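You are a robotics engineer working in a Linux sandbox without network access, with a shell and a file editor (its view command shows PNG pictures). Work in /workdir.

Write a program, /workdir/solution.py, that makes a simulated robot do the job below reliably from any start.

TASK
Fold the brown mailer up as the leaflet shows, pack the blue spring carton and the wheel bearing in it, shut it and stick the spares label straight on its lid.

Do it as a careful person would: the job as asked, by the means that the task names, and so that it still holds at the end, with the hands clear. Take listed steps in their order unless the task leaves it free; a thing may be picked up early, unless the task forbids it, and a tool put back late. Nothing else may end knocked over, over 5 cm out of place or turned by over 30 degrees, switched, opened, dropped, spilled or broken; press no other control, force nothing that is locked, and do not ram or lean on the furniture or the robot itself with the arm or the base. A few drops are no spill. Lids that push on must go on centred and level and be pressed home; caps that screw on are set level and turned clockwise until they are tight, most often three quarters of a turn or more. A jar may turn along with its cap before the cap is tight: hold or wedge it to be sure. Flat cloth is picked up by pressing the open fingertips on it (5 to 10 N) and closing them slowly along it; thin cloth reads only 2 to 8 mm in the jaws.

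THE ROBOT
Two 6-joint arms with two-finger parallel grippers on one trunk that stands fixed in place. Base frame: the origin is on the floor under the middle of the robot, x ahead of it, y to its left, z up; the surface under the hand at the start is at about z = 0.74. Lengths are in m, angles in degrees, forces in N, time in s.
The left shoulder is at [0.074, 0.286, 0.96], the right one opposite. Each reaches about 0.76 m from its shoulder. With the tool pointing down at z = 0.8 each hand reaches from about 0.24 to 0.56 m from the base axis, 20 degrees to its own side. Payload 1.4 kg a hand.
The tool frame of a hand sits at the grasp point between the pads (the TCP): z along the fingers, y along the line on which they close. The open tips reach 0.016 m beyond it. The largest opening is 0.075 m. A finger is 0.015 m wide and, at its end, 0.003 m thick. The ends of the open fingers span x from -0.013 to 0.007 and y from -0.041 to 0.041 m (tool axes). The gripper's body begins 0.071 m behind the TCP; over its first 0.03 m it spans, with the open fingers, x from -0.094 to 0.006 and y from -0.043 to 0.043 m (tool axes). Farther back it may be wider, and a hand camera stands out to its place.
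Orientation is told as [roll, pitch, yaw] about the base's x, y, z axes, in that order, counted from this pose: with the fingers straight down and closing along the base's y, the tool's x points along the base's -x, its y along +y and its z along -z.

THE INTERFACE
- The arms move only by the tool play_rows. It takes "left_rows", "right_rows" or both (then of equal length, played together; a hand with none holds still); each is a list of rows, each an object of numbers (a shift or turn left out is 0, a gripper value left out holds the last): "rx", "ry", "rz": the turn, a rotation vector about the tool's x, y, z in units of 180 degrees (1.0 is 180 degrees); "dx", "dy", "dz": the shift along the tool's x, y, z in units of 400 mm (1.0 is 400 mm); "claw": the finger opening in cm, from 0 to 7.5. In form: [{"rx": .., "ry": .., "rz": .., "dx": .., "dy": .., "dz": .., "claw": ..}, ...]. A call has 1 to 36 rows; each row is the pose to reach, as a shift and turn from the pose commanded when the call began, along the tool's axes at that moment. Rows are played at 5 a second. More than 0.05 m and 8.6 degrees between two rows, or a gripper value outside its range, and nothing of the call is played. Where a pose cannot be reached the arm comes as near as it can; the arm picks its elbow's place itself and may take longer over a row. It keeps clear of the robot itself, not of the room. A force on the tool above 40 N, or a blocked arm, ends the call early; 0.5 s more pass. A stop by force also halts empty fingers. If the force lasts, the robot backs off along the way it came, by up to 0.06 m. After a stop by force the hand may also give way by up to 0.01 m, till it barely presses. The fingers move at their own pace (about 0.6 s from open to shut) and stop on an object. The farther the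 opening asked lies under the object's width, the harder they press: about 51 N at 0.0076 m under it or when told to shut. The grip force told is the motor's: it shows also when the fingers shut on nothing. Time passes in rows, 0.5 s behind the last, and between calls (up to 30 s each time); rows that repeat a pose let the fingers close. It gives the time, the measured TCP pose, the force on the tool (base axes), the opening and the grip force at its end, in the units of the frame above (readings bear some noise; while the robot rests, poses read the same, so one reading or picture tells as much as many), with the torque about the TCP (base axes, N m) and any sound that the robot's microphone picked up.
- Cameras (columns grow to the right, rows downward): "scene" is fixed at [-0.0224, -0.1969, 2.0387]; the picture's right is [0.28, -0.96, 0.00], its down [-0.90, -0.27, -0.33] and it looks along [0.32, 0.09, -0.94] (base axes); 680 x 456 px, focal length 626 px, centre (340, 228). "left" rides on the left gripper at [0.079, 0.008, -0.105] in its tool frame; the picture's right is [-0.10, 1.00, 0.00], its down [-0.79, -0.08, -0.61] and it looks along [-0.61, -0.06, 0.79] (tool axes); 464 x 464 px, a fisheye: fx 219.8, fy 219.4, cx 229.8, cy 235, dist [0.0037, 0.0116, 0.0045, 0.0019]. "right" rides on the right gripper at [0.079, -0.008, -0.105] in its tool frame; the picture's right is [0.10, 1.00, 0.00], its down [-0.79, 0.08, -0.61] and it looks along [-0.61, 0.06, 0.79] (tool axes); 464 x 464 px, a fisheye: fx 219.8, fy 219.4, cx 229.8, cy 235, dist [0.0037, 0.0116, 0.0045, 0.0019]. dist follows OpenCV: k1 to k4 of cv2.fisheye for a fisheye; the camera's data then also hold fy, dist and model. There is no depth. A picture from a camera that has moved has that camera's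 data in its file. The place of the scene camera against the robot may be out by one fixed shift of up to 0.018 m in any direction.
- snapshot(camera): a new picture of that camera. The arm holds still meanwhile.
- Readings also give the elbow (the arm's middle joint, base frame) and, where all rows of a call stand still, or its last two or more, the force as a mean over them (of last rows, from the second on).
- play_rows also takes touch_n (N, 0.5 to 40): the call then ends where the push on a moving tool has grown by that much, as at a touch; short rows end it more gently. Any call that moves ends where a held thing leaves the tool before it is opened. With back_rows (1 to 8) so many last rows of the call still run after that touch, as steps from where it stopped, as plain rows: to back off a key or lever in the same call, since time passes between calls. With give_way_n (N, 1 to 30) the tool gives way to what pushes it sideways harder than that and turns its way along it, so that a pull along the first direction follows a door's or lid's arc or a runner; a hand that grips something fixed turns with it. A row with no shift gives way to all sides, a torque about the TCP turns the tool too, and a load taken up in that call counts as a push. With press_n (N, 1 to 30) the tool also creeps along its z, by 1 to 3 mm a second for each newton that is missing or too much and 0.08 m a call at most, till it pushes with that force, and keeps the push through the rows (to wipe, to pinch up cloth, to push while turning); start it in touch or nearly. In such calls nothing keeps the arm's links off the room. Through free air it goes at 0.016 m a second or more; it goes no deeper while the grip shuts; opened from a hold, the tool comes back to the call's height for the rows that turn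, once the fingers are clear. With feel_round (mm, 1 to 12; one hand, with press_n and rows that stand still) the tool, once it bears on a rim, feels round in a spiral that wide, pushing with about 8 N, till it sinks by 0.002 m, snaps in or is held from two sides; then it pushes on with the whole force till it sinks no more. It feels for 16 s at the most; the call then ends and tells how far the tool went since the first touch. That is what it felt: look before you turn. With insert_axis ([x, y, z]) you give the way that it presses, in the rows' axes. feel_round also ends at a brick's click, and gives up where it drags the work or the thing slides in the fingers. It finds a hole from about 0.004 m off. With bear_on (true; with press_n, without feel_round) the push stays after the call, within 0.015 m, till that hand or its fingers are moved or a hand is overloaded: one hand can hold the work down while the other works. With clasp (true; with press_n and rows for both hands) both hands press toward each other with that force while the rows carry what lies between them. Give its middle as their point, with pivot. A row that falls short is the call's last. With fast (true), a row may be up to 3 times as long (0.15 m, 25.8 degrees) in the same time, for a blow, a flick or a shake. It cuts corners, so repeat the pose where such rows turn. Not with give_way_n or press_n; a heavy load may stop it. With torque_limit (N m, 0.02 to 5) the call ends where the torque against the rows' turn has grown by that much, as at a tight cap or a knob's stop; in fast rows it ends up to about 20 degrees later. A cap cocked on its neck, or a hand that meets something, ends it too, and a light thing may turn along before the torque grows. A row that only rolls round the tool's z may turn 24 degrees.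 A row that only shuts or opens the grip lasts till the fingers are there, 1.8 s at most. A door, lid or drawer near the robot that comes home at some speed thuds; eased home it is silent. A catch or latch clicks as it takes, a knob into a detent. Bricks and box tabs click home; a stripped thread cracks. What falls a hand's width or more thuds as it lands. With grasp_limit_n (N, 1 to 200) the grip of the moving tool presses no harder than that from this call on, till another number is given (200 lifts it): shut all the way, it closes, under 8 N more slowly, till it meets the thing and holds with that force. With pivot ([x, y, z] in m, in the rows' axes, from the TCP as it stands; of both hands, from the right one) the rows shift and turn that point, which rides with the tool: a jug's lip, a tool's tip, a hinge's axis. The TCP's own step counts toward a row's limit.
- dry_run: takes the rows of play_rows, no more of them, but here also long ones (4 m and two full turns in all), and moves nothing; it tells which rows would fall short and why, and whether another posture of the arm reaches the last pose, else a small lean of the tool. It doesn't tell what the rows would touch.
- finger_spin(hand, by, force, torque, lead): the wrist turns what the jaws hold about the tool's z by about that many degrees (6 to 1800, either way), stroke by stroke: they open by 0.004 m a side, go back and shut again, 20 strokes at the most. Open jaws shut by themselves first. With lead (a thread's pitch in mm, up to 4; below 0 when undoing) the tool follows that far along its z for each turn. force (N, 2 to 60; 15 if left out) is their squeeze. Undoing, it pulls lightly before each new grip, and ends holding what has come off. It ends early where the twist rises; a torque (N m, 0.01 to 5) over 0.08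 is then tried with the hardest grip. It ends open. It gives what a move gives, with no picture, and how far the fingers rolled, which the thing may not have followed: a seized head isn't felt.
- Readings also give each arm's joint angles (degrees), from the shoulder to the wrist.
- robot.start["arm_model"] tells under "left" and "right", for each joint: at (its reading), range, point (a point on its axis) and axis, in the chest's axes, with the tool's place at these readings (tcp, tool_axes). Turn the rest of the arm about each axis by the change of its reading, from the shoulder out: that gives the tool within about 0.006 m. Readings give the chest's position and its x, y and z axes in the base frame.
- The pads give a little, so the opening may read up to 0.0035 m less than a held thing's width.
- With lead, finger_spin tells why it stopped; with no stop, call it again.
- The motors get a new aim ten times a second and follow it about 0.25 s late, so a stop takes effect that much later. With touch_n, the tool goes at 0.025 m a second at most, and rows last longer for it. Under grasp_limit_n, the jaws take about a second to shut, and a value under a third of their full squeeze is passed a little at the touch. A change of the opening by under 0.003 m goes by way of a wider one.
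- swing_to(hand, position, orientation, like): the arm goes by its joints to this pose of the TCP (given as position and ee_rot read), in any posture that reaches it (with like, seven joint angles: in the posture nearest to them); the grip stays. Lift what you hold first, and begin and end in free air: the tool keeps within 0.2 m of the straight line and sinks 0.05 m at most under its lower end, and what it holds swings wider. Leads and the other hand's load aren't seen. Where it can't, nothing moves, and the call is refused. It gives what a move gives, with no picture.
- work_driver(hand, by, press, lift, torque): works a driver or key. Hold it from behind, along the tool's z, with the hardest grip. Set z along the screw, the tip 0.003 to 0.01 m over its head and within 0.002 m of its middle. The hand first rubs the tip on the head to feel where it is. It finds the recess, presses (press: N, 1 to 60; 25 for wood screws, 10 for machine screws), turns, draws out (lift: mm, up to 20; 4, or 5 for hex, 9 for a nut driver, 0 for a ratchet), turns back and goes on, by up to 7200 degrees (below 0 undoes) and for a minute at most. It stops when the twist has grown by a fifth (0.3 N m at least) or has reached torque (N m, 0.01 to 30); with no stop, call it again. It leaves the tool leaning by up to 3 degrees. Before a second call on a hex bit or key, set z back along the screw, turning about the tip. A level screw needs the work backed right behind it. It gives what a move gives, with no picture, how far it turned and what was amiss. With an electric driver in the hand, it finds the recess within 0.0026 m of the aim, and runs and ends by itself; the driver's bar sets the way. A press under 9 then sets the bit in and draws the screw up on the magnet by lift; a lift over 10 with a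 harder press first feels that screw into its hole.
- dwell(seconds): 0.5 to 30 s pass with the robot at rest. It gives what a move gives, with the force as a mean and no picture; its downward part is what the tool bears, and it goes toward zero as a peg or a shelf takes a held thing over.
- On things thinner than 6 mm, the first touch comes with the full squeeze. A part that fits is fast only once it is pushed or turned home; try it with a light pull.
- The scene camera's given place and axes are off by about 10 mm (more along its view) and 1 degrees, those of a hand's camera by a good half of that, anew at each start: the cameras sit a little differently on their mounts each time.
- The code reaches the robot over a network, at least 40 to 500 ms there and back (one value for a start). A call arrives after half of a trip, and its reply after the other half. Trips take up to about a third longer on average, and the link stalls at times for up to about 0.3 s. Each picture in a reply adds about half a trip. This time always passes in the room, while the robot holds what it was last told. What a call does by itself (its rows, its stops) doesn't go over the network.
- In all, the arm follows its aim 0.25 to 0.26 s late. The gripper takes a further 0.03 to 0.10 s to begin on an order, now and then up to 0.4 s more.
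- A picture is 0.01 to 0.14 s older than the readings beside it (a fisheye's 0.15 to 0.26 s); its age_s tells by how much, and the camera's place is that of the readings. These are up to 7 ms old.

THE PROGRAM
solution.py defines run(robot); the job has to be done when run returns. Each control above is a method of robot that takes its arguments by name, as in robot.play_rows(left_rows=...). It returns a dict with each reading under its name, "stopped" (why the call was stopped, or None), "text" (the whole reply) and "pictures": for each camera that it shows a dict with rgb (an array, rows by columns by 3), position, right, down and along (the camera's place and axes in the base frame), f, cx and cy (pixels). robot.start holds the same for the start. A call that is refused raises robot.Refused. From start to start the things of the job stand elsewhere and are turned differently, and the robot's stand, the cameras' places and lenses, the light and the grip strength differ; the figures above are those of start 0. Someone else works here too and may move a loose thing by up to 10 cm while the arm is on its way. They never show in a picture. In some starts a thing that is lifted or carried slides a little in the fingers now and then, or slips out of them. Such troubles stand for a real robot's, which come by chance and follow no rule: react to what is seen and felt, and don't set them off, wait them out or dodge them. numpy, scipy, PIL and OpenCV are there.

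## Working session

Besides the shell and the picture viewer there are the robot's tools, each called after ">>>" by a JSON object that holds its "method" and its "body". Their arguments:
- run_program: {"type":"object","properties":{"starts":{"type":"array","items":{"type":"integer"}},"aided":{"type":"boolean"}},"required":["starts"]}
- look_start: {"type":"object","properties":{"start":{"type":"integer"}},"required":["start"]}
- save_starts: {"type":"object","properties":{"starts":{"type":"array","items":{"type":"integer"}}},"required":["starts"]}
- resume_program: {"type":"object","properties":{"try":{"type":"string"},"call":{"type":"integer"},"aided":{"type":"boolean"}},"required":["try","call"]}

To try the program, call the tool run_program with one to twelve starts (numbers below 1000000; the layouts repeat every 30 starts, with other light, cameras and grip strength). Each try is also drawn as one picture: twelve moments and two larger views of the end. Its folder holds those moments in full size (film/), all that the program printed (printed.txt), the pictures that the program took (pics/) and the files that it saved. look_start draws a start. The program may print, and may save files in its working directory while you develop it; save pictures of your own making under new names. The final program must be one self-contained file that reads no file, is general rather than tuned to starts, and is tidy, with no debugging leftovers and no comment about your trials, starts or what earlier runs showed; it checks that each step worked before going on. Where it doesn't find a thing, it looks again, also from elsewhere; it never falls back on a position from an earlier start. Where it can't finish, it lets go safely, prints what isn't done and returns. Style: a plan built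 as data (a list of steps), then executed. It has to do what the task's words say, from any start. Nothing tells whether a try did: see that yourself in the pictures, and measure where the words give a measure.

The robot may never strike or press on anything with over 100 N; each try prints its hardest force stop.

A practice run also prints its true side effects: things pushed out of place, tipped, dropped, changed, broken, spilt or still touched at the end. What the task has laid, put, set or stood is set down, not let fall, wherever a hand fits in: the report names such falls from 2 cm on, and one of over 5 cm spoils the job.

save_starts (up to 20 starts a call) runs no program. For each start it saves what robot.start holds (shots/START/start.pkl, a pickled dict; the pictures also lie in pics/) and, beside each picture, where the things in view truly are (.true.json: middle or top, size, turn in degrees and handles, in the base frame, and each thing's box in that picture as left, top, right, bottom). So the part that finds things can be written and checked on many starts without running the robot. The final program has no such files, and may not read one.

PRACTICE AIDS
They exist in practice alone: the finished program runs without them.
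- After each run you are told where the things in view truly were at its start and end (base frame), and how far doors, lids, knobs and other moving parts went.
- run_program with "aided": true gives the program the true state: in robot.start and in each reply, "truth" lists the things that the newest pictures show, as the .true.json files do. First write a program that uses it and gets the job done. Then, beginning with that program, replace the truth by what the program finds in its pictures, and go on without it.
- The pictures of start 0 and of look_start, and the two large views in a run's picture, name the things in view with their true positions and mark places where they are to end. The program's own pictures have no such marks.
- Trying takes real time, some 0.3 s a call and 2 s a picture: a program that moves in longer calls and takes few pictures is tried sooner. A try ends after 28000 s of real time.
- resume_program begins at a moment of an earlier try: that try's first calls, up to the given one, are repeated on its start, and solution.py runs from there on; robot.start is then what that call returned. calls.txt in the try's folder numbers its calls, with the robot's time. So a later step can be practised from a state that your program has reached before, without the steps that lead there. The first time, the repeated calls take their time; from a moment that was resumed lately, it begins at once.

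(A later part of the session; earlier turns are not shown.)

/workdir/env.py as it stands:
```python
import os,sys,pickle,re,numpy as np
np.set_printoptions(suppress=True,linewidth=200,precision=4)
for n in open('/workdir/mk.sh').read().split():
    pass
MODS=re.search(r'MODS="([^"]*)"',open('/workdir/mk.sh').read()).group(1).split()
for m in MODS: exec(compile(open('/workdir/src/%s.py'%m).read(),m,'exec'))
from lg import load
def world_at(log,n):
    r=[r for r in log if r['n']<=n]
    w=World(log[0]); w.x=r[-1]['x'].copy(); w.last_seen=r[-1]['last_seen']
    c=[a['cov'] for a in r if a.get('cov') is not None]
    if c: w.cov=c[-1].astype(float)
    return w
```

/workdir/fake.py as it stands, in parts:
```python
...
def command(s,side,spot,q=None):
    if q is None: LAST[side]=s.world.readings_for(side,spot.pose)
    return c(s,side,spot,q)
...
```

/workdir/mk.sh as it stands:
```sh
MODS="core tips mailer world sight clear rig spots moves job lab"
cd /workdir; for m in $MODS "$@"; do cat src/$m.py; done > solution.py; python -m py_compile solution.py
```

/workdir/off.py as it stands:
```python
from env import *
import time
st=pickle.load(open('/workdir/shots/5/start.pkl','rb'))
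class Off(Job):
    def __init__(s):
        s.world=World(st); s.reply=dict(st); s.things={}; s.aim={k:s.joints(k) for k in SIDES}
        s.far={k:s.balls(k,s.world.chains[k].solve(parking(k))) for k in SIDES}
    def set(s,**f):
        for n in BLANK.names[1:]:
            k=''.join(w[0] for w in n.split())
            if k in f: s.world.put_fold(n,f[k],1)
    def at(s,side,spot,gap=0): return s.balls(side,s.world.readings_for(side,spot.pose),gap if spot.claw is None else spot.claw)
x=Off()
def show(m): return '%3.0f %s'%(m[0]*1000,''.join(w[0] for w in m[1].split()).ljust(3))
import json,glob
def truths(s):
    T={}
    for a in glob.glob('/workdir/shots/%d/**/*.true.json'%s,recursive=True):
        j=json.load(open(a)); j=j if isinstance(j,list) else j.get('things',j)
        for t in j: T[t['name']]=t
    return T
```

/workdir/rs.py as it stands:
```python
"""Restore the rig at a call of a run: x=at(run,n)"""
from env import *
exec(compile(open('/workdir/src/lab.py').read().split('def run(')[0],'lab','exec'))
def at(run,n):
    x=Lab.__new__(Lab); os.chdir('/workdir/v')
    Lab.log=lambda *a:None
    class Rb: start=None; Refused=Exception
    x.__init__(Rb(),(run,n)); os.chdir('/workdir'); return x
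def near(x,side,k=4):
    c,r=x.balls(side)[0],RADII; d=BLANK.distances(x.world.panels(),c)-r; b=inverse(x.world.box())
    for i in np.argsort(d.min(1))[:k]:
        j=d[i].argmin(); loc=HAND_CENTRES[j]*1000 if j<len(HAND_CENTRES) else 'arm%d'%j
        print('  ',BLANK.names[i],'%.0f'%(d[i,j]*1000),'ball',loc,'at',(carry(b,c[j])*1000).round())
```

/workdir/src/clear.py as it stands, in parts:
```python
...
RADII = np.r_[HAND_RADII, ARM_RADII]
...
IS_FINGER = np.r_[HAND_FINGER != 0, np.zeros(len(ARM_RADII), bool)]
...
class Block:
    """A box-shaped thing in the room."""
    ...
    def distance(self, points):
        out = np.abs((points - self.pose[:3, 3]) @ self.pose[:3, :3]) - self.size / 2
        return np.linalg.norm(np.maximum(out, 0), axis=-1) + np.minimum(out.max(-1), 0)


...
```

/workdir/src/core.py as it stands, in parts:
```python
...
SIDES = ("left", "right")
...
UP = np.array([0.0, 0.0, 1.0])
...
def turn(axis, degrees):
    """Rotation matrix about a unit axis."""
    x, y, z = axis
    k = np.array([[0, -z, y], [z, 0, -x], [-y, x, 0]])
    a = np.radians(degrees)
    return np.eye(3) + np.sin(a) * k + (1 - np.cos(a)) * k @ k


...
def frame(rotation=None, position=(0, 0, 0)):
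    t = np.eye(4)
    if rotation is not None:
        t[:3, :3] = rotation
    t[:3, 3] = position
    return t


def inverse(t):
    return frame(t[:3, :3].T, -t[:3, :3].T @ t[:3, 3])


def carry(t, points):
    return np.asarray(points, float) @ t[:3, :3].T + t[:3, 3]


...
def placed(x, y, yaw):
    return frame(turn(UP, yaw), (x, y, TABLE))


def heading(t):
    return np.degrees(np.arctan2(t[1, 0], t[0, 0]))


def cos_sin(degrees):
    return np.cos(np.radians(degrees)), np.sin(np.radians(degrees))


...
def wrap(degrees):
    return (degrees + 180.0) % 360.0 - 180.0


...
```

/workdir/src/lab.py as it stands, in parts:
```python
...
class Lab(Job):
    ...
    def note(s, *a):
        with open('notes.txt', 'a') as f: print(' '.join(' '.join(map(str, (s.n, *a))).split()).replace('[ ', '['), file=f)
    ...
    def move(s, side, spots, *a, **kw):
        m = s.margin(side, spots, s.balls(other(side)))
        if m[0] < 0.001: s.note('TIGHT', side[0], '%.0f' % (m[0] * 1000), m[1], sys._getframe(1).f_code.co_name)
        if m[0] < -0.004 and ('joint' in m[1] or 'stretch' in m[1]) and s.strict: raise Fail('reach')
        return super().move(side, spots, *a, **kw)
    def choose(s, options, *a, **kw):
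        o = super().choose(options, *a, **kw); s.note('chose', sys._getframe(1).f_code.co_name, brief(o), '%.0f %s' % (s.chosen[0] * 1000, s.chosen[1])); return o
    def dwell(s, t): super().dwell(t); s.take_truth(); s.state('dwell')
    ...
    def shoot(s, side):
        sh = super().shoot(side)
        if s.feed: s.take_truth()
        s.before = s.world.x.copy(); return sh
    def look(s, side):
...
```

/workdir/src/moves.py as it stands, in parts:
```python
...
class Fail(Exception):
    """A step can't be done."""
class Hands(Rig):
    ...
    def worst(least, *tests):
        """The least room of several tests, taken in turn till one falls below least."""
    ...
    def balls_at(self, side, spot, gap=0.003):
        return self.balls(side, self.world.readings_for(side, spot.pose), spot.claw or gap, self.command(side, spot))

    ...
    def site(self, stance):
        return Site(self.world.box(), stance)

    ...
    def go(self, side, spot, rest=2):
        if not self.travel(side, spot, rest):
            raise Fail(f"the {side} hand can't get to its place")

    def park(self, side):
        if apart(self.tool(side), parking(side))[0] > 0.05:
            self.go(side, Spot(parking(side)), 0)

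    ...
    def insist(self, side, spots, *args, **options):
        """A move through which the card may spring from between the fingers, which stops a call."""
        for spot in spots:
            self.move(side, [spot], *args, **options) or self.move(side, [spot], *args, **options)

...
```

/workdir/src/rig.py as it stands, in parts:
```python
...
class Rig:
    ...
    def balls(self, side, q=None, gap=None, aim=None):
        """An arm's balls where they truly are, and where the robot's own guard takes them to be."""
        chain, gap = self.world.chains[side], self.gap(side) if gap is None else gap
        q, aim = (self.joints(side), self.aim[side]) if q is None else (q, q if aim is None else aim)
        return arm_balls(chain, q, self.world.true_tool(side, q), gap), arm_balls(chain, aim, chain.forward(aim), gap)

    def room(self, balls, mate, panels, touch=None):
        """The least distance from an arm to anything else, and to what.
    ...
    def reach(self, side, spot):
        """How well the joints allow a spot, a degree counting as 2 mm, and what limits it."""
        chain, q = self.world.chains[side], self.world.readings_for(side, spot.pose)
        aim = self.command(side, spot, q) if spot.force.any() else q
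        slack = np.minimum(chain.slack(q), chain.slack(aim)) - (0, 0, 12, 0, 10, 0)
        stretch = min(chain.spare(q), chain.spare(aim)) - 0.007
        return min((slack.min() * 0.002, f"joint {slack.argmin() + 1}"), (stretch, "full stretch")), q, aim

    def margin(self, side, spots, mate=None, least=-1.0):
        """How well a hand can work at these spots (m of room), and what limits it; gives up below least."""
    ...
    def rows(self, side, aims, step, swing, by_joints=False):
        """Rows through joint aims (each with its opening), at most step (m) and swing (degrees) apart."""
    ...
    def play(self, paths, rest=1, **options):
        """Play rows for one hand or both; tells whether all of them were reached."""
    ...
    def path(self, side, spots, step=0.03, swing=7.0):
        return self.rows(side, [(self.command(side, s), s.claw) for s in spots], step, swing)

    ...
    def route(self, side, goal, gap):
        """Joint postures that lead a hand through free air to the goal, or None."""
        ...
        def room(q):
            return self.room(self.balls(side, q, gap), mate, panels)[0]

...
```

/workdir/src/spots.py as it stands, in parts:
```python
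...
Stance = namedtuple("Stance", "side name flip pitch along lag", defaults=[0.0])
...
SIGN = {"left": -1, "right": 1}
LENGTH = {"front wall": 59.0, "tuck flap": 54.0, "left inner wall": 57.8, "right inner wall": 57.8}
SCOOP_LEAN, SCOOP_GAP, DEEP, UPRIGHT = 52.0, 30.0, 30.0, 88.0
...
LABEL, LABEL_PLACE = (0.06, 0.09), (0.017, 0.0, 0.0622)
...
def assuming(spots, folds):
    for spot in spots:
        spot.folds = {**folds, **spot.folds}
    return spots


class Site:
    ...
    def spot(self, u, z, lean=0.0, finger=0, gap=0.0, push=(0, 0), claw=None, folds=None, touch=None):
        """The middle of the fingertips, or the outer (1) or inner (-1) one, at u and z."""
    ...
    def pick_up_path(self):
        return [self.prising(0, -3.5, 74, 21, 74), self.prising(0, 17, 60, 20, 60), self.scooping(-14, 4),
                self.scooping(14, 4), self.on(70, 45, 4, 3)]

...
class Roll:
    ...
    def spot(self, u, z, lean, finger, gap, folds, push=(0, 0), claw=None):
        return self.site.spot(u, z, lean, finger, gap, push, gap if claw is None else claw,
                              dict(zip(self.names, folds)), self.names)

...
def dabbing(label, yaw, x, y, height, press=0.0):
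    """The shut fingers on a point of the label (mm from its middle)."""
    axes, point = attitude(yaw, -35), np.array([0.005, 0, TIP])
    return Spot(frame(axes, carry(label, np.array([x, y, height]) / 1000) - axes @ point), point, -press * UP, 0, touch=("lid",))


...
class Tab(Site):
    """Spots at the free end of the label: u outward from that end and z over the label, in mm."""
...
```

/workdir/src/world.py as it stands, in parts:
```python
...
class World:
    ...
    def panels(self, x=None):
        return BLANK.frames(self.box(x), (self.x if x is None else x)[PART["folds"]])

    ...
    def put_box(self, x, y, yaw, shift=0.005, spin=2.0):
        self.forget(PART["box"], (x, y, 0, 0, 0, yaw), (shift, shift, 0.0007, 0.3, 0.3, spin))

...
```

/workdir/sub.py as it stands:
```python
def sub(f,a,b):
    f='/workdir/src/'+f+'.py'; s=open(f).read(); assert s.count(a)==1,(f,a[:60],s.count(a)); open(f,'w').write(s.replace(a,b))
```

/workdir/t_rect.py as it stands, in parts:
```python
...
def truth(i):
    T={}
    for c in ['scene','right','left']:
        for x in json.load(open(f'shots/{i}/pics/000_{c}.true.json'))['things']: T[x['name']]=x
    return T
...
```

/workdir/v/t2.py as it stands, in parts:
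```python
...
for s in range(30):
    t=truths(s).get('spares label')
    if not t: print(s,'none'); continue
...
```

View /workdir/v/a.png

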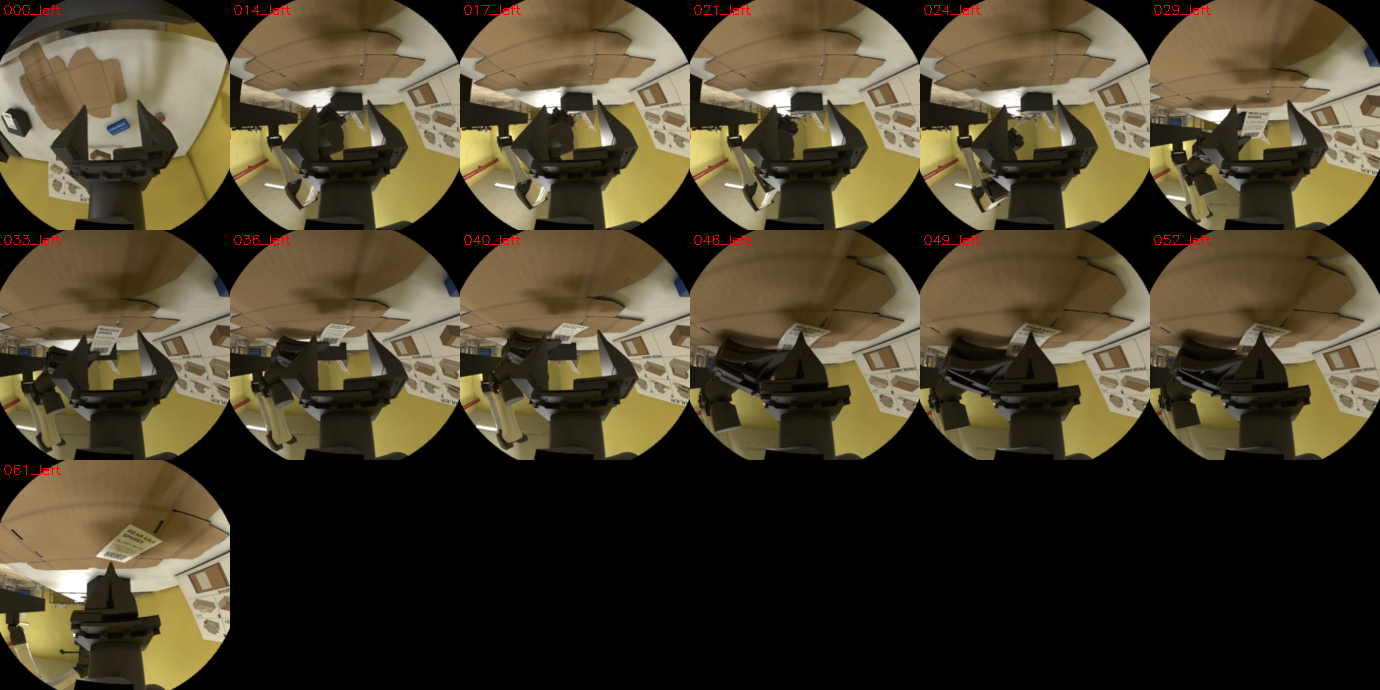

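```bash
cd /workdir; python - <<'E'
from sub import sub
sub('spots','''(0, -LABEL[1] / 2, 0))
''','''(0, -LABEL[1] / 2, 0))

    def taking(self, lean):
        """From the free air in front of the feeder, round the label's end, and off with it."""
        way = ((22, 22 * cos_sin(lean)[0], 30), (2, 2, 30), (-11, 0, 30), (-8, 7, 0), (0, 14, 0), (15, 34, 0), (25, 90, 0))
        return [self.spot(u, z, lean, claw=claw, touch=("feeder",) * (u < 5)) for u, z, claw in way]

    def laying(self, lean):
        """Down till the label's far half lies on the lid, and away from its end."""
        way = ((-11, 90, 0), (-11, 40, 0), (-10, 17, 0), (-10, 19, 16), (5, 21, 16), (18, 32, 16), (18, 80, 16))
        return [self.spot(u, z, lean, claw=claw, touch=("lid",)) for u, z, claw in way]
''')
sub('rig','''        gaps.update({b.name: (b.distance(centres) - RADII).min() for b in self.things.values()})''',
'''        gaps.update({b.name: (b.distance(centres) - RADII + 0.012 * IS_FINGER * (b.name in (touch or ()))).min()
                     for b in self.things.values()})''')
E
cat > v/t8.py <<'E'
import sys; sys.path.insert(0,'/workdir')
from off import *
x.set(fw=86,bw=90,l=90,tf=88,lfe=90,lbe=90,low=90,lwt=81,liw=98,llw=89,rfe=90,rbe=90,row=90,rwt=81,riw=98,rlw=90)
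opts=[(f,p) for f in (-1,1) for p in range(-60,61,15)]
print(' '*22,*['%2d%3d'%o for o in opts])
for P in ((.425,.033,-89),(.45,.033,-89),(.45,.033,-75),(.45,-.03,-89),(.45,.08,-100),(.45,.1,-70)):
    box=placed(*P); x.world.put_box(*P); G=box@frame(None,LABEL_PLACE); o=[]
    for f,p in opts:
        best=(-1,)
        for lean in (52,44,36):
            sp=Tab(G,Stance('right','label',f,p,0)).laying(lean)
            m=x.margin('right',sp,None,-.02)
            if m[0]>0: m=min(m,max(x.margin('left',[dabbing(G,P[2]+a,-8,24,h,5*(h==0)) for h in (0,25)],x.at('right',sp[2])) for a in (20,0,-25)))
            best=max(best,(*m,lean))
        o.append(show(best[:2])[:5] if best[0]>-.01 else '  .  ')
    print(str(P).ljust(22),*o)
x.world.put_box(.425,.033,-89)
for s in range(30):
    t=truths(s).get('spares label')
    if not t: print(s); continue
    Lb=frame(turn(UP,t['yaw']),t['centre']); x.things={'feeder':Block('feeder',Lb@frame(None,(0,.038,-.0375)),(.12,.118,.075))}; o=[]
    for f,p in opts:
        best=max((x.margin('right',Tab(Lb,Stance('right','label',f,p,0)).taking(lean),None,-.02),lean) for lean in (56,46,36))
        o.append('%2.0f/%d'%(best[0][0]*1000,best[1]) if best[0][0]>0 else '  .  ')
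    print(('%d %.2f %.2f %d'%(s,*t['centre'][:2],t['yaw'])).ljust(22),*o)
E
python v/t8.py
```

```text
                       -1-60 -1-45 -1-30 -1-15 -1  0 -1 15 -1 30 -1 45 -1 60  1-60  1-45  1-30  1-15  1  0  1 15  1 30  1 45  1 60
(0.425, 0.033, -89)      .     .     .     .     .    -7 j   8 j  15 r   5 r  20 o  20 o  20 o  15 o  10 o   9 o   3 j   .     .  
(0.45, 0.033, -89)       .     .     .     .     .    -2 j  12 j  15 r   5 j  20 o  20 o  20 o  15 o  10 o   9 o  -2 f   .     .  
(0.45, 0.033, -75)       .     .     .    -8 j  15 j  20 o  21 o  20 o   6 r  20 o  20 o  20 o  15 o  10 o   8 o   8 o  -9 j   .  
(0.45, -0.03, -89)       .     .     .     .   -10 j  11 j  15 o  15 o   6 r  15 o  14 j  15 o  11 o   5 o  -1 o -10 o   .     .  
(0.45, 0.08, -100)       .     .     .     .     .     .     .    -5 j  -1 j  16 o  16 o  15 j  15 j   8 o   .     .     .     .  
(0.45, 0.1, -70)         .     .     .    -5 j  15 o  20 o  21 o  20 o   6 r  20 o  20 o  20 o  14 o  10 o   8 o   8 o   .     .  
0 0.43 -0.41 -70         .     .   14/36 24/46 26/56 25/56 24/56   .     .     .     .     .     .     .     .     .     .    4/36
1 0.56 -0.28 -59       25/56 23/46 26/56 26/56 26/56 25/56 24/56   .     .     .     .     .     .    4/56 21/56 24/56 23/56 16/56
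2 0.58 -0.40 -110        .     .   15/56 26/56 26/56 25/56 24/56 23/56 16/56 24/56 26/56 26/56 26/56 26/56 25/56 24/56 23/56   .  
3 0.47 -0.31 -59        0/36  7/36 21/36 24/46 26/56 25/56 24/56   .     .     .     .     .     .     .     .    6/36  9/36 13/36
4 0.38 -0.36 -53         .     .    4/36 24/46 26/56 25/56  7/36   .     .     .     .     .     .     .     .     .     .     .  
5 0.41 -0.23 -107        .     .     .     .     .     .     .     .   13/36   .     .     .   19/36 24/46 25/56 17/36  6/46   .  
6 0.39 -0.39 -65         .     .    0/36 22/36 26/56 25/56 20/46   .     .     .     .     .     .     .     .     .     .     .  
7 0.49 -0.37 -75       21/36 20/36 21/36 24/46 26/56 25/56 24/56 12/56   .     .     .     .     .    7/46 20/36 19/36 20/46 16/56
8 0.56 -0.33 -93         .   22/56 26/56 26/56 26/56 25/56 24/56 23/56 15/46   .   15/56 26/56 26/56 26/56 25/56 24/56 23/56 15/46
9 0.29 -0.42 -98         .     .     .     .     .     .     .     .     .     .     .     .     .     .     .     .     .   10/36
10 0.56 -0.42 -81      25/56 26/56 26/56 26/56 26/56 25/56 24/56  7/56   .     .     .     .     .   20/56 25/56 24/56 23/56 16/56
11 0.52 -0.23 -58      22/46 21/36 24/46 26/56 26/56 25/56 24/56  9/56   .     .     .     .     .   14/56 22/46 22/46 23/56 16/56
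12 0.58 -0.24 -82        .   26/56 26/56 26/56 26/56 25/56 24/56 23/56 15/46   .   14/56 26/56 26/56 26/56 25/56 24/56 23/56 12/36
13 0.38 -0.40 -92       1/36   .     .     .   17/36 23/46 22/46 23/56   .     .     .     .     .     .     .    1/36 18/36 15/46
14 0.35 -0.35 -118       .     .     .     .     .     .     .     .     .     .     .     .     .    7/36 23/46 24/56 23/56   .  
15 0.52 -0.36 -66      21/36 21/36 24/46 26/56 26/56 25/56 24/56   .     .     .     .     .     .     .   11/56 18/46 20/46 16/56
16 0.38 -0.37 -108       .     .     .     .     .     .   18/36 18/36 15/46   .     .     .     .     .   16/36 21/46 23/56 16/56
17 0.32 -0.32 -96        .     .     .     .     .     .     .    6/36 11/36   .     .     .     .     .     .   10/36 18/36 15/46
18 0.42 -0.21 -93        .     .     .     .    8/36  5/36 12/36 18/36 15/46 17/36  4/36  4/36 13/36 22/36 25/56 21/46  9/46   .  
19 0.55 -0.45 -101     12/56 26/56 26/56 26/56 26/56 25/56 24/56 23/56  9/56   .     .   25/56 26/56 26/56 25/56 24/56 23/56 15/46
20 0.48 -0.23 -106       .     .     .     .    3/46 20/36 19/36 18/46 16/56 16/36 16/36 21/36 24/46 26/56 23/46 19/36  8/56   .  
21 0.49 -0.33 -109       .     .     .    9/56 22/36 20/36 22/46 23/56 16/56 23/46 21/36 21/36 22/36 24/46 25/56 24/56 23/56   .  
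22 0.50 -0.16 -80        .     .   12/56 24/46 24/46 23/46 24/56 23/56 15/46 10/56 23/46 24/46 24/46 24/46 20/36  6/36   .     .  
23 0.35 -0.27 -73        .     .     .     .     .   16/36 22/56 23/56 12/36   .     .     .     .     .     .     .   14/36  8/36
24 0.48 -0.43 -51      13/36 24/56 26/56 26/56 26/56  6/46   .     .     .     .     .     .     .     .     .     .     .     .  
25 0.46 -0.33 -58        .    4/36 21/36 24/46 26/56 25/56 24/56   .     .     .     .     .     .     .     .    2/36  2/36 11/36
26 0.40 -0.39 -125       .     .     .     .    1/36   .     .   10/36 15/46   .     .     .    8/36 22/36 25/56 24/56 23/56   .  
27 0.64 -0.20 -68      25/56 24/56 26/56 26/56 26/56 25/56 24/56  4/56   .     .     .   11/56 26/56 26/56 25/56 24/56 23/56 12/36
28 0.62 -0.20 -113       .     .     .     .     .   14/56 23/56 23/56 16/56 25/56 26/56 26/56 26/56 24/46 23/46   .     .     .  
29 0.44 -0.38 -115       .     .     .   13/36 12/36 13/36 19/36 20/46 15/46  7/36 14/36 10/36 16/36 22/36 23/56 24/56 23/56   .  
```

```bash
cd /workdir; cat >> src/job.py <<'E'

    def label_way(self, box):
        """How the right hand can both take the label and lay it on the mailer, and how the left one dabs it."""
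        goal, shut = box @ frame(None, LABEL_PLACE), {"back wall": 90, "lid": 90, "tuck flap": 88}

        def judge(way, least):
            stance, take, lay, yaw = way
            laying = assuming(Tab(goal, stance).laying(lay), shut)
            dabs = assuming([dabbing(goal, heading(box) + yaw, -8, 24, h, 5 * (h == 0)) for h in (0, 25)], shut)
            for spot in laying + dabs:
                spot.box = box
            return self.worst(least, lambda: self.margin("right", Tab(self.label, stance).taking(take), None, least),
                              lambda: self.margin("right", laying, None, least),
                              lambda: self.margin("left", dabs, self.balls_at("right", laying[2]), least))

        stances = self.stances("label", (0, 15, -15, 30, -30, 45, -45, 60, -60), sides=("right",))
        return self.choose([(s, take, lay, yaw) for take, lay in ((54, 52), (46, 52), (46, 44), (36, 52), (36, 44), (36, 36))
                            for s in stances for yaw in (10, -20)], judge, 0.009)

    def stick_label(self):
        way = self.label_way(self.world.box())
        if way is None:
            raise Fail("no hand can carry the label to the lid")
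        stance, take, lay, yaw = way

        def goal():
            return self.world.box() @ frame(None, LABEL_PLACE)

        def dab(x, y, height, press=0.0):
            return dabbing(goal(), heading(self.world.box()) + yaw, x, y, height, press)

        self.go("right", Tab(self.label, stance).taking(take)[0])
        self.look("right")
        spots = Tab(self.label, stance).taking(take)
        self.move("right", spots[:3], 0.006, rest=2)
        self.lt('in')
        self.move("right", spots[3:4], rest=5, grasp_limit_n=200)
        self.lt('shut')
        self.move("right", spots[4:], 0.008)
        self.lt('pull')
        self.go("right", Tab(goal(), stance).laying(lay)[0])
        self.look("right")
        spots = Tab(goal(), stance).laying(lay)
        self.move("right", spots[:3], 0.008, rest=2)
        self.lt('laid')
        self.go("left", dab(-8, 24, 35))
        self.look("left")
        self.move("left", [dab(-8, 24, 10)], 0.012, rest=0)
        self.move("left", [dab(-8, 24, 0), dab(-8, 24, 0, 5)], 0.004, rest=3)
        self.insist("right", spots[3:4], rest=4)
        self.lt('open')
        self.insist("right", spots[4:], 0.006, rest=0)
        self.lt('away')
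        self.park("right")
        last = (-8, 24)
        for x, y in ((0, 2), (0, -17), (0, -36), (-20, -36), (20, -36), (20, 36), (-20, 36)):
            self.move("left", [dab(*last, 0), dab(*last, 12), dab(x, y, 14)], 0.012, rest=0)
            self.move("left", [dab(x, y, 0), dab(x, y, 0, 5)], 0.005, rest=2)
            last = x, y
            self.lt('dab')
        self.move("left", [dab(*last, 0), dab(*last, 40)], 0.012)
        self.park("left")
E
cat >> src/lab.py <<'E'
def lt(x,tag):
    x.shoot(R if tag in('in','shut','pull','laid') else 'scene' if tag=='end' else L); t=x.truth.get('spares label')
    if t: x.note('  L',tag,(carry(inverse(x.world.box()),t['centre'])*1000).round(),'yaw',round(wrap(t['yaw']-heading(x.world.box())),1),{k:v for k,v in t.items() if k not in('name','box','size','centre','yaw')})
Lab.lt=lt
E
cat > src/y4.py <<'E'
FAKE=False
def job(x):
    x.things['leaflet']=Block('leaflet',frame(None,(.76,.1,.84)),(.1,.32,.2))
    x.strict=1; x.held={'carton','bearing'}; x.label=frame(turn(UP,-107),(.414,-.232,.815))
    x.stick_label(); x.dwell(20); x.lt('end')
RESUME=lambda s:('038_start5',321)
E
sh mk.sh y4; python fake.py 5
```

```text
321 chose label_way ((right label 1 0 0 0.0) 54 52 -20) 19 joint 3
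334 FAIL the right hand can't get to its place
 sim s ~ 35 calls 334
```

```bash
cd /workdir; cat > v/t9.py <<'E'
import sys; sys.path.insert(0,'/workdir')
from rs import *
x=at('038_start5',321); x.label=frame(turn(UP,-107),(.414,-.232,.815)); st=Stance('right','label',1,0,0)
a=Tab(x.label,st).taking(54)[-1]; b=Tab(x.world.box()@frame(None,LABEL_PLACE),st).laying(52)[0]
qa,qb=x.command(R,a),x.command(R,b); print(qa,qb,x.world.chains[R].limits.T)
for s in np.linspace(0,1,6): print(x.room(x.balls(R,qa+s*(qb-qa),.003),x.balls(L),x.world.panels()))
print([x.reach(R,s)[0] for s in Tab(x.label,st).taking(54)])
E
python v/t9.py; python fake.py 5 -v | tail -20
```

```text
[ 51.1217  -6.9237 146.114    7.1767 137.9441 -37.9842] [ 64.9019  25.7922 108.9374   7.8312 133.3438 -44.3093] [[-148.  -88.    2.  -88.    2. -118.]
 [ 173.  118.  175.   88.  178.  118.]]
(np.float64(0.029781976888258684), 'trunk')
(np.float64(0.042742770812185533), 'trunk')
(np.float64(0.05296639712200902), 'trunk')
(np.float64(0.0601475960774138), 'trunk')
(np.float64(0.06406185548722348), 'trunk')
(np.float64(0.06457113510757737), 'trunk')
[(np.float64(0.019347111229370512), 'joint 3'), (np.float64(0.020363461876506565), 'joint 3'), (np.float64(0.022117680017850604), 'joint 3'), (np.float64(0.02208734521399845), 'joint 3'), (np.float64(0.021553996578320325), 'joint 3'), (np.float64(0.02245177432533933), 'joint 3'), (np.float64(0.03377199485964258), 'joint 3')]
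321 chose label_way ((right label 1 0 0 0.0) 54 52 -20) 19 joint 3
323 stick_l r
324 stick_l r
325 stick_l r
327 stick_l r
329 stick_l l
330 stick_l l
331 stick_l r
332 stick_l r
333 stick_l r
334 stick_l r
334 FAIL the right hand can't get to its place
 sim s ~ 35 calls 334
```

```bash
cd /workdir; python - <<'E'
from sub import sub
sub('rig','def route(self, side, goal, gap):','def route(self, side, goal, gap, clear):')
sub('rig','need = min(0.03, *(r','need = min(clear, *(r')
sub('rig','''        legs = self.route(side, self.command(side, spot), gap)
        if legs is None:
            return False
        return self.play({side: self.rows(side, [(q, spot.claw) for q in legs], 0.04, 8.0, True)}, rest, **options)''',
'''        for clear in (0.03, 0.014, 0.005):
            legs = self.route(side, self.command(side, spot), gap, clear)
            if legs:
                return self.play({side: self.rows(side, [(q, spot.claw) for q in legs], 0.04, 8.0, True)}, rest, **options)
        return False''')
E
sh mk.sh y4; python fake.py 5
```

```text
321 chose label_way ((right label 1 0 0 0.0) 54 52 -20) 19 joint 3
 sim s ~ 82 calls 352
```

>>> {"method": "resume_program", "body": {"try": "038_start5", "call": 321, "aided": true}}

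```text
start 5: the program ran to its end; ended at 989 s after 49 calls; force stops 0; side effects: none; picture: runs/039_start5/film.png
truly, at the start (base frame, m): brown mailer middle [0.385, 0.005, 0.741], turned 9.0 degrees; blue spring carton middle [0.534, 0.252, 0.749], turned 119.0 degrees; brown mailer inside top [0.384, 0.008, 0.743], turned 9.0 degrees; wheel bearing middle [0.501, 0.423, 0.748], turned -44.0 degrees; spares label middle [0.414, -0.232, 0.815], turned -107.0 degrees; brown mailer left front ear middle [0.285, -0.097, 0.741], turned to -0.0 degrees (shut 90.0, open 0.0); brown mailer left outer wall middle [0.263, -0.015, 0.741], turned to -0.0 degrees (shut 90.0, open 0.0); brown mailer left wall top middle [0.231, -0.02, 0.741], turned to -0.0 degrees (shut 90.0, open 0.0); brown mailer left inner wall middle [0.199, -0.025, 0.741], turned to -0.0 degrees (shut 90.0, open 0.0); brown mailer front wall middle [0.398, -0.08, 0.741], turned to 0.0 degrees (shut 90.0, open 0.0); brown mailer left back ear middle [0.258, 0.07, 0.741], turned to 0.0 degrees (shut 90.0, open 0.0); label feeder middle [0.45, -0.243, 0.777], turned -107.0 degrees; brown mailer back wall middle [0.371, 0.09, 0.741], turned to -0.0 degrees (shut 90.0, open 0.0); brown mailer tuck flap middle [0.345, 0.253, 0.741], turned to -0.0 degrees (shut 90.0, open 0.0); brown mailer right front ear middle [0.511, -0.061, 0.741], turned to -0.0 degrees (shut 90.0, open 0.0); brown mailer left lid wing middle [0.255, 0.157, 0.741], turned to 0.0 degrees (shut 90.0, open 0.0)
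truly, at the end (base frame, m): brown mailer middle [0.425, 0.031, 0.741], turned -87.0 degrees; spares label middle [0.417, 0.009, 0.8], turned -87.0 degrees; label feeder middle [0.45, -0.243, 0.777], turned -107.0 degrees; brown mailer left wall top middle [0.42, 0.121, 0.801], turned to 80.8 degrees (shut 90.0, open 0.0); brown mailer left outer wall middle [0.42, 0.124, 0.771], turned to 89.6 degrees (shut 90.0, open 0.0); brown mailer left inner wall middle [0.42, 0.117, 0.773], turned to 98.4 degrees (shut 90.0, open 0.0); brown mailer left lid wing middle [0.421, 0.113, 0.777], turned to 89.0 degrees (shut 90.0, open 0.0); brown mailer left back ear middle [0.451, 0.122, 0.769], turned to 89.5 degrees (shut 90.0, open 0.0)
truly, parts that move: brown mailer left front ear turns from 90 (shut) to 0 (open) degrees: -0 at the start, -0 to 89.5 on the way, 89.5 at the end; brown mailer left outer wall turns from 90 (shut) to 0 (open) degrees: -0 at the start, -0 to 89.6 on the way, 89.6 at the end; brown mailer left wall top turns from 90 (shut) to 0 (open) degrees: -0 at the start, -0 to 80.8 on the way, 80.8 at the end; brown mailer left inner wall turns from 90 (shut) to 0 (open) degrees: -0 at the start, -0 to 98.5 on the way, 98.4 at the end; brown mailer front wall turns from 90 (shut) to 0 (open) degrees: 0 at the start, 0 to 86.1 on the way, 85.2 at the end; brown mailer left back ear turns from 90 (shut) to 0 (open) degrees: 0 at the start, 0 to 89.5 on the way, 89.5 at the end; brown mailer back wall turns from 90 (shut) to 0 (open) degrees: -0 at the start, -0 to 91.3 on the way, 91.3 at the end; brown mailer tuck flap turns from 90 (shut) to 0 (open) degrees: -0 at the start, -0 to 107.8 on the way, 88.3 at the end
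```

```bash
cd /workdir; cut -c1-150 runs/039_start5/notes.txt; python - <<'E'
import cv2,glob,numpy as np
fs=sorted(glob.glob('runs/039_start5/pics/*.png')); print([f.split('/')[-1][:-4] for f in fs])
E
```

```text
321 chose label_way ((right label 1 0 0 0.0) 54 52 -20) 19 joint 3
323 look r 28 136 [1 1 2]
324 stick_l R[249 -60 71]g30/0F[0 -2 1] fw=85 bw=91 l=91 tf=88 lfe=90 lbe=90 low=90 lwt=81 liw=98 llw=89 rfe=90 rbe=90 row=90 rwt=81 riw=98 rlw=93 box
325 L in [262. -24. 75.] yaw -19.9 {'tilt': 0, 'foot_top_z': [0.814, 0.816]}
326 stick_l R[248 -56 88]g0/50F[-1 -1 3]
327 L shut [260. -21. 84.] yaw -19.9 {'tilt': 0, 'foot_top_z': [0.815, 0.832]}
328 stick_l R[240 -92 157]g0/50F[1 0 -1]
329 L pull [251. -65. 129.] yaw -19.9 {'tilt': 43, 'foot_top_z': [0.839, 0.899]}
331 look r 96 121 [0 2 -1]
332 stick_l R[18 -39 78]g0/50F[1 0 1]
333 L laid [20. -5. 72.] yaw 0.1 {'tilt': 8, 'foot_top_z': [0.8, 0.824]}
335 look l 33 123 [-2 -1 0]
336 stick_l L[8 21 75]g0/36F[1 4 0]
337 stick_l L[7 21 62]g0/34F[1 2 5]
338 stick_l R[17 -39 78]g16/0F[0 0 0]
339 L open [21. -7. 68.] yaw 0.1 {'tilt': 11, 'foot_top_z': [0.8, 0.817]}
340 stick_l R[16 -53 76]g16/0F[-2 1 -1]
341 stick_l R[15 -66 87]g16/0F[-1 0 -1]
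342 stick_l R[19 -67 134]g16/0F[-2 1 -1]
343 L away [21. -9. 60.] yaw 0.1 {'tilt': 1, 'foot_top_z': [0.799, 0.802]}
345 stick_l L[16 0 74]g0/35F[2 2 -1]
346 stick_l L[14 0 61]g0/36F[0 0 6]
347 L dab [21. -9. 60.] yaw 0.1 {'tilt': 2, 'foot_top_z': [0.797, 0.802]}
348 stick_l L[17 -18 74]g0/35F[2 3 0]
349 stick_l L[14 -21 60]g0/35F[0 0 4]
350 L dab [21. -9. 60.] yaw 0.1 {'tilt': 2, 'foot_top_z': [0.797, 0.802]}
351 stick_l L[15 -38 74]g0/35F[1 3 0]
352 stick_l L[14 -39 60]g0/35F[0 0 5]
353 L dab [21. -9. 60.] yaw 0.1 {'tilt': 2, 'foot_top_z': [0.797, 0.802]}
354 stick_l L[-2 -36 73]g0/35F[3 4 -1]
355 stick_l L[-6 -39 60]g0/36F[0 2 5]
356 L dab [21. -9. 60.] yaw 0.1 {'tilt': 2, 'foot_top_z': [0.797, 0.802]}
357 stick_l L[36 -38 77]g0/35F[-2 -3 0]
358 stick_l L[34 -40 60]g0/35F[0 0 5]
359 L dab [21. -9. 60.] yaw 0.1 {'tilt': 2, 'foot_top_z': [0.797, 0.802]}
360 stick_l L[38 33 78]g0/35F[-2 -4 0]
361 stick_l L[36 33 62]g0/35F[0 -2 4]
362 L dab [21. -9. 60.] yaw 0.1 {'tilt': 2, 'foot_top_z': [0.797, 0.802]}
363 stick_l L[-3 34 72]g0/35F[0 2 -1]
364 stick_l L[-4 33 62]g0/35F[1 0 6]
365 L dab [21. -9. 60.] yaw 0.1 {'tilt': 2, 'foot_top_z': [0.797, 0.802]}
366 stick_l L[-4 34 97]g0/35F[0 0 -1]
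368 dwell
369 L end [21. -9. 60.] yaw 0.1 {'tilt': 2, 'foot_top_z': [0.797, 0.802]}
370 look s 117 142
['383_scene', '385_right', '387_right', '389_right', '391_right', '393_right', '395_right', '397_left', '401_left', '405_left', '410_left', '413_left', '416_left', '419_left', '422_left', '425_left', '428_left', '433_scene', '434_scene']
```

```bash
cd /workdir; python - <<'E'
import cv2,glob,numpy as np
r=lambda n:cv2.imread('runs/039_start5/pics/%s.png'%n)
a=[r(n) for n in ('385_right','387_right','395_right','397_left','410_left')]
s=r('433_scene')[190:330,300:440]; a.append(cv2.resize(s,(464,464),interpolation=cv2.INTER_CUBIC))
cv2.imwrite('v/a.png',np.vstack([np.hstack(a[:3]),np.hstack(a[3:])]))
E
```

```text
(no output)
```

View /workdir/v/a.png

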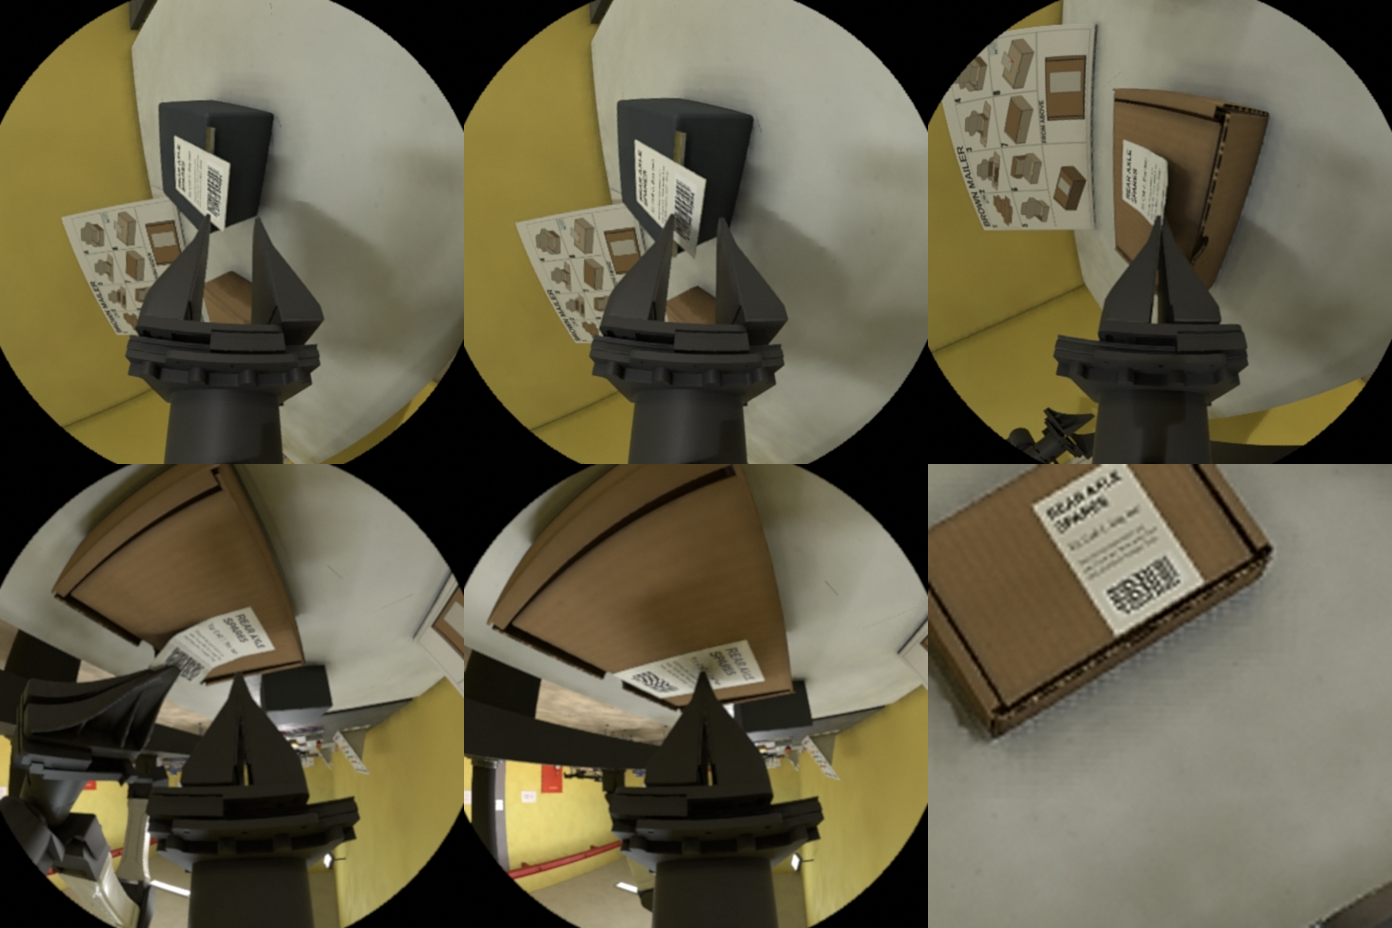

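```bash
cd /workdir
python - <<'E'
from sub import sub
sub('spots','((-11, 90, 0), (-11, 40, 0), (-10, 17, 0), (-10, 19, 16), (5, 21, 16), (18, 32, 16), (18, 80, 16))','((-21, 90, 0), (-21, 40, 0), (-20, 17, 0), (-20, 19, 16), (-5, 21, 16), (8, 32, 16), (12, 80, 16))')
E
cat t_lay.py | head -40; cat > v/t10.py <<'E'
import sys; sys.path.insert(0,'/workdir')
from off import *
for s in range(30):
    T=truths(s); m=T['brown mailer']; P=(*m['centre'][:2],m['yaw']); x.world.put_box(*P); t=T['spares label']
    Lb=frame(turn(UP,t['yaw']),t['centre']); x.things={'feeder':Block('feeder',Lb@frame(None,(0,.038,-.0375)),(.12,.118,.075))}; o=[]
    for name in ('tuck flap','front wall','left inner wall','right inner wall'):
        best={}
        for st_ in x.stances(name,(-15,-25,-5,-35,8),(35,-35,60,-60) if name=='front wall' else (0,35,-35) if name=='tuck flap' else (0,)):
            best[st_.side]=max(best.get(st_.side,(-1,'')),x.margin(st_.side,x.site(st_).pick_up_path(),None,-.03))
        o.append(' '.join(show(best[k]) if best[k][0]>-.03 else '   .   ' for k in SIDES))
    it=[T.get(k,{}).get('centre',[0,0])[:2] for k in ('blue spring carton','wheel bearing')]
    print('%2d %.2f %5.2f %4d'%(s,*P),'|'.join(o),'c%.2f %.2f b%.2f %.2f'%(*it[0],*it[1]),'f%.2f %.2f'%tuple(x.things['feeder'].pose[:2,3]))
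E
python v/t10.py
```

```text
import pickle,json,sys
exec(open('src/core.py').read()); exec(open('src/flat0.py').read())
tiles=[]
S=3.6e-3; W,H=330,230
def px(p): p=np.asarray(p); return np.c_[(0.62-p[:,1])/S,(0.92-p[:,0])/S]
for k in range(30):
    st=pickle.load(open(f'shots/{k}/start.pkl','rb')); v=View(st['pictures']['scene'])
    u,w=np.meshgrid(np.arange(W),np.arange(H)); P=np.stack([0.92-w*S,0.62-u*S,0*u+TABLE],-1)
    im=np.ascontiguousarray(cv2.remap(v.rgb,*v.project(P).astype('f4').transpose(2,0,1),cv2.INTER_LINEAR)[...,::-1])
    T={}
    import glob
    for f in glob.glob(f'shots/{k}/pics/*.true.json'):
        for t in json.load(open(f))['things']: T[t['name']]=t
    b=boxof(list(T.values()))
    cv2.polylines(im,[px(carry(b,np.c_[OUT,0*OUT[:,0]])).astype('i4')],True,(0,0,255),1)
    for n,c in (('blue spring carton',(255,0,0)),('wheel bearing',(0,140,255)),('spares label',(0,255,0))):
        if n not in T: continue
        t=T[n]; sz=np.array(t['size'])/2; f=frame(turn(UP,t['yaw']),t['centre'])
        cv2.polylines(im,[px(carry(f,np.array([[1,1,0],[1,-1,0],[-1,-1,0],[-1,1,0]])*sz)).astype('i4')],True,c,2)
    cv2.drawMarker(im,tuple(px([[0.4,0]])[0].astype(int).tolist()),(255,0,255),0,10)
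    cv2.putText(im,str(k),(2,14),0,.55,(255,255,255),2)
    tiles.append(im)
cv2.imwrite('v/a.png',np.vstack([np.hstack(tiles[i*5:i*5+5]) for i in range(6)]))
 0 0.32 -0.15  -98    .       .   |   .       .   | 24 fs     .   |   .      6 t   c0.37 0.29 b0.51 0.11 f0.47 -0.39
 1 0.37  0.04  -58 -21 j4     .   |-10 t    -8 j3 |   .       .   |   .    -21 j4  c0.42 0.40 b0.52 0.46 f0.59 -0.26
 2 0.48 -0.14 -109    .       .   | -7 fs   29 s  | -7 fs     .   |-30 j4   30 s   c0.41 0.16 b0.57 0.12 f0.62 -0.41
 3 0.40  0.05  172    .     18 f  | 32 s      .   |   .       .   |   .       .    c0.26 0.42 b0.38 0.26 f0.50 -0.29
 4 0.45 -0.01   70    .       .   |   .    -18 s  |-22 s   -25 f  |  6 fs     .    c0.56 0.28 b0.45 0.33 f0.41 -0.33
 5 0.39  0.01    9  36 s      .   |   .    -17 f  |   .       .   |   .       .    c0.53 0.25 b0.50 0.42 f0.45 -0.24
 6 0.34  0.02  -71    .       .   |   .       .   | -9 t      .   |   .      5 f   c0.56 0.35 b0.31 0.31 f0.42 -0.37
 7 0.35 -0.01  -97    .       .   |   .       .   | 33 s      .   |   .     34 s   c0.57 0.16 b0.43 0.27 f0.52 -0.36
 8 0.43 -0.04 -127    .    -24 s  | 11 s    11 s  | -7 fs     .   |   .      1 t   c0.47 0.42 b0.53 0.24 f0.60 -0.33
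 9 0.33 -0.11  -37   8 s      .   |   .    -12 t  |   .       .   |   .       .    c0.45 0.28 b0.30 0.25 f0.33 -0.43
10 0.47 -0.12  -42  -9 j4     .   | -7 fs   24 s  | 10 s    -4 t  |   .    -23 j4  c0.39 0.21 b0.48 0.27 f0.59 -0.41
11 0.52  0.01   33  32 t   -15 s  |   .    -25 f  |  8 t    -1 j3 |-29 s      .    c0.59 0.41 b0.40 0.39 f0.55 -0.21
12 0.38  0.05  -73    .       .   |-23 t   -23 t  | 32 t      .   |   .     13 f   c0.54 0.29 b0.52 0.41 f0.62 -0.24
13 0.32 -0.08 -116    .       .   |   .       .   | 27 s      .   |   .       .    c0.43 0.17 b0.30 0.23 f0.42 -0.40
14 0.49  0.02  119    .       .   |-15 s      .   |   .     -7 fs | 28 s   -12 s   c0.31 0.46 b0.45 0.26 f0.38 -0.36
15 0.45 -0.05  -59 -24 j4     .   | 10 fs   14 j3 | 26 s    -9 t  |   .       .    c0.51 0.27 b0.43 0.34 f0.55 -0.35
16 0.34 -0.07  -71 -21 s      .   |   .       .   |-10 t      .   |   .    -27 f   c0.56 0.23 b0.51 0.36 f0.41 -0.38
17 0.39 -0.02 -112    .    -30 j4 | -9 j3  -10 j4 | 18 s      .   |   .       .    c0.55 0.26 b0.38 0.38 f0.36 -0.33
18 0.49  0.04   42  31 t   -20 t  |   .    -15 f  |  1 s    -4 f  |-23 j4     .    c0.55 0.48 b0.52 0.34 f0.46 -0.22
19 0.53 -0.10   43  19 s     1 s  |   .    -11 s  | -7 fs   27 s  |-16 s      .    c0.56 0.29 b0.45 0.18 f0.59 -0.46
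20 0.42  0.17 -157    .    -14 f  | 32 t   -18 s  |   .       .   |   .       .    c0.46 0.47 b0.49 0.35 f0.52 -0.24
21 0.48  0.01   85    .       .   |   .       .   |-26 s   -17 f  | 21 s      .    c0.47 0.45 b0.42 0.22 f0.53 -0.34
22 0.39  0.18  154    .     11 t  | 29 s      .   |   .    -16 s  |   .       .    c0.37 0.37 b0.47 0.38 f0.54 -0.15
23 0.41  0.04  -60 -24 j4     .   | 15 t     4 j3 | 10 t      .   |   .    -18 f   c0.57 0.29 b0.47 0.45 f0.39 -0.25
24 0.50 -0.02  144 -16 s    32 t  |  2 s      .   |   .    -25 s  | -3 j3    0 t   c0.61 0.38 b0.51 0.19 f0.51 -0.41
25 0.36 -0.01 -122    .       .   |-15 j3  -16 t  |  8 s      .   |   .       .    c0.26 0.27 b0.51 0.18 f0.50 -0.31
26 0.39 -0.05  -25  21 s      .   |-11 s    27 t  |   .       .   |   .       .    c0.47 0.35 b0.38 0.26 f0.43 -0.41
27 0.43  0.11 -106    .    -30 s  |-15 t    -7 fs |  8 s      .   |-10 s    18 s   c0.57 0.50 b0.59 0.34 f0.68 -0.19
28 0.47  0.16  -90    .       .   | 20 t    -7 fs | 20 s      .   |-15 j4   -6 fs  c0.67 0.53 b0.57 0.37 f0.66 -0.22
29 0.32  0.03 -117    .    -16 j4 |   .       .   | 27 s      .   |   .       .    c0.52 0.17 b0.37 0.27 f0.47 -0.40
```

```bash
cd /workdir; python - <<'E'
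import cv2,numpy as np
ims=[]
for k in range(30):
    im=cv2.resize(cv2.imread(f'shots/{k}/pics/000_scene.png'),(340,228),interpolation=cv2.INTER_AREA); cv2.putText(im,str(k),(3,16),0,.6,(0,0,255),2); ims.append(im)
cv2.imwrite('v/a.png',np.vstack([np.hstack(ims[i:i+5]) for i in range(0,30,5)]))
E
```

```text
(no output)
```

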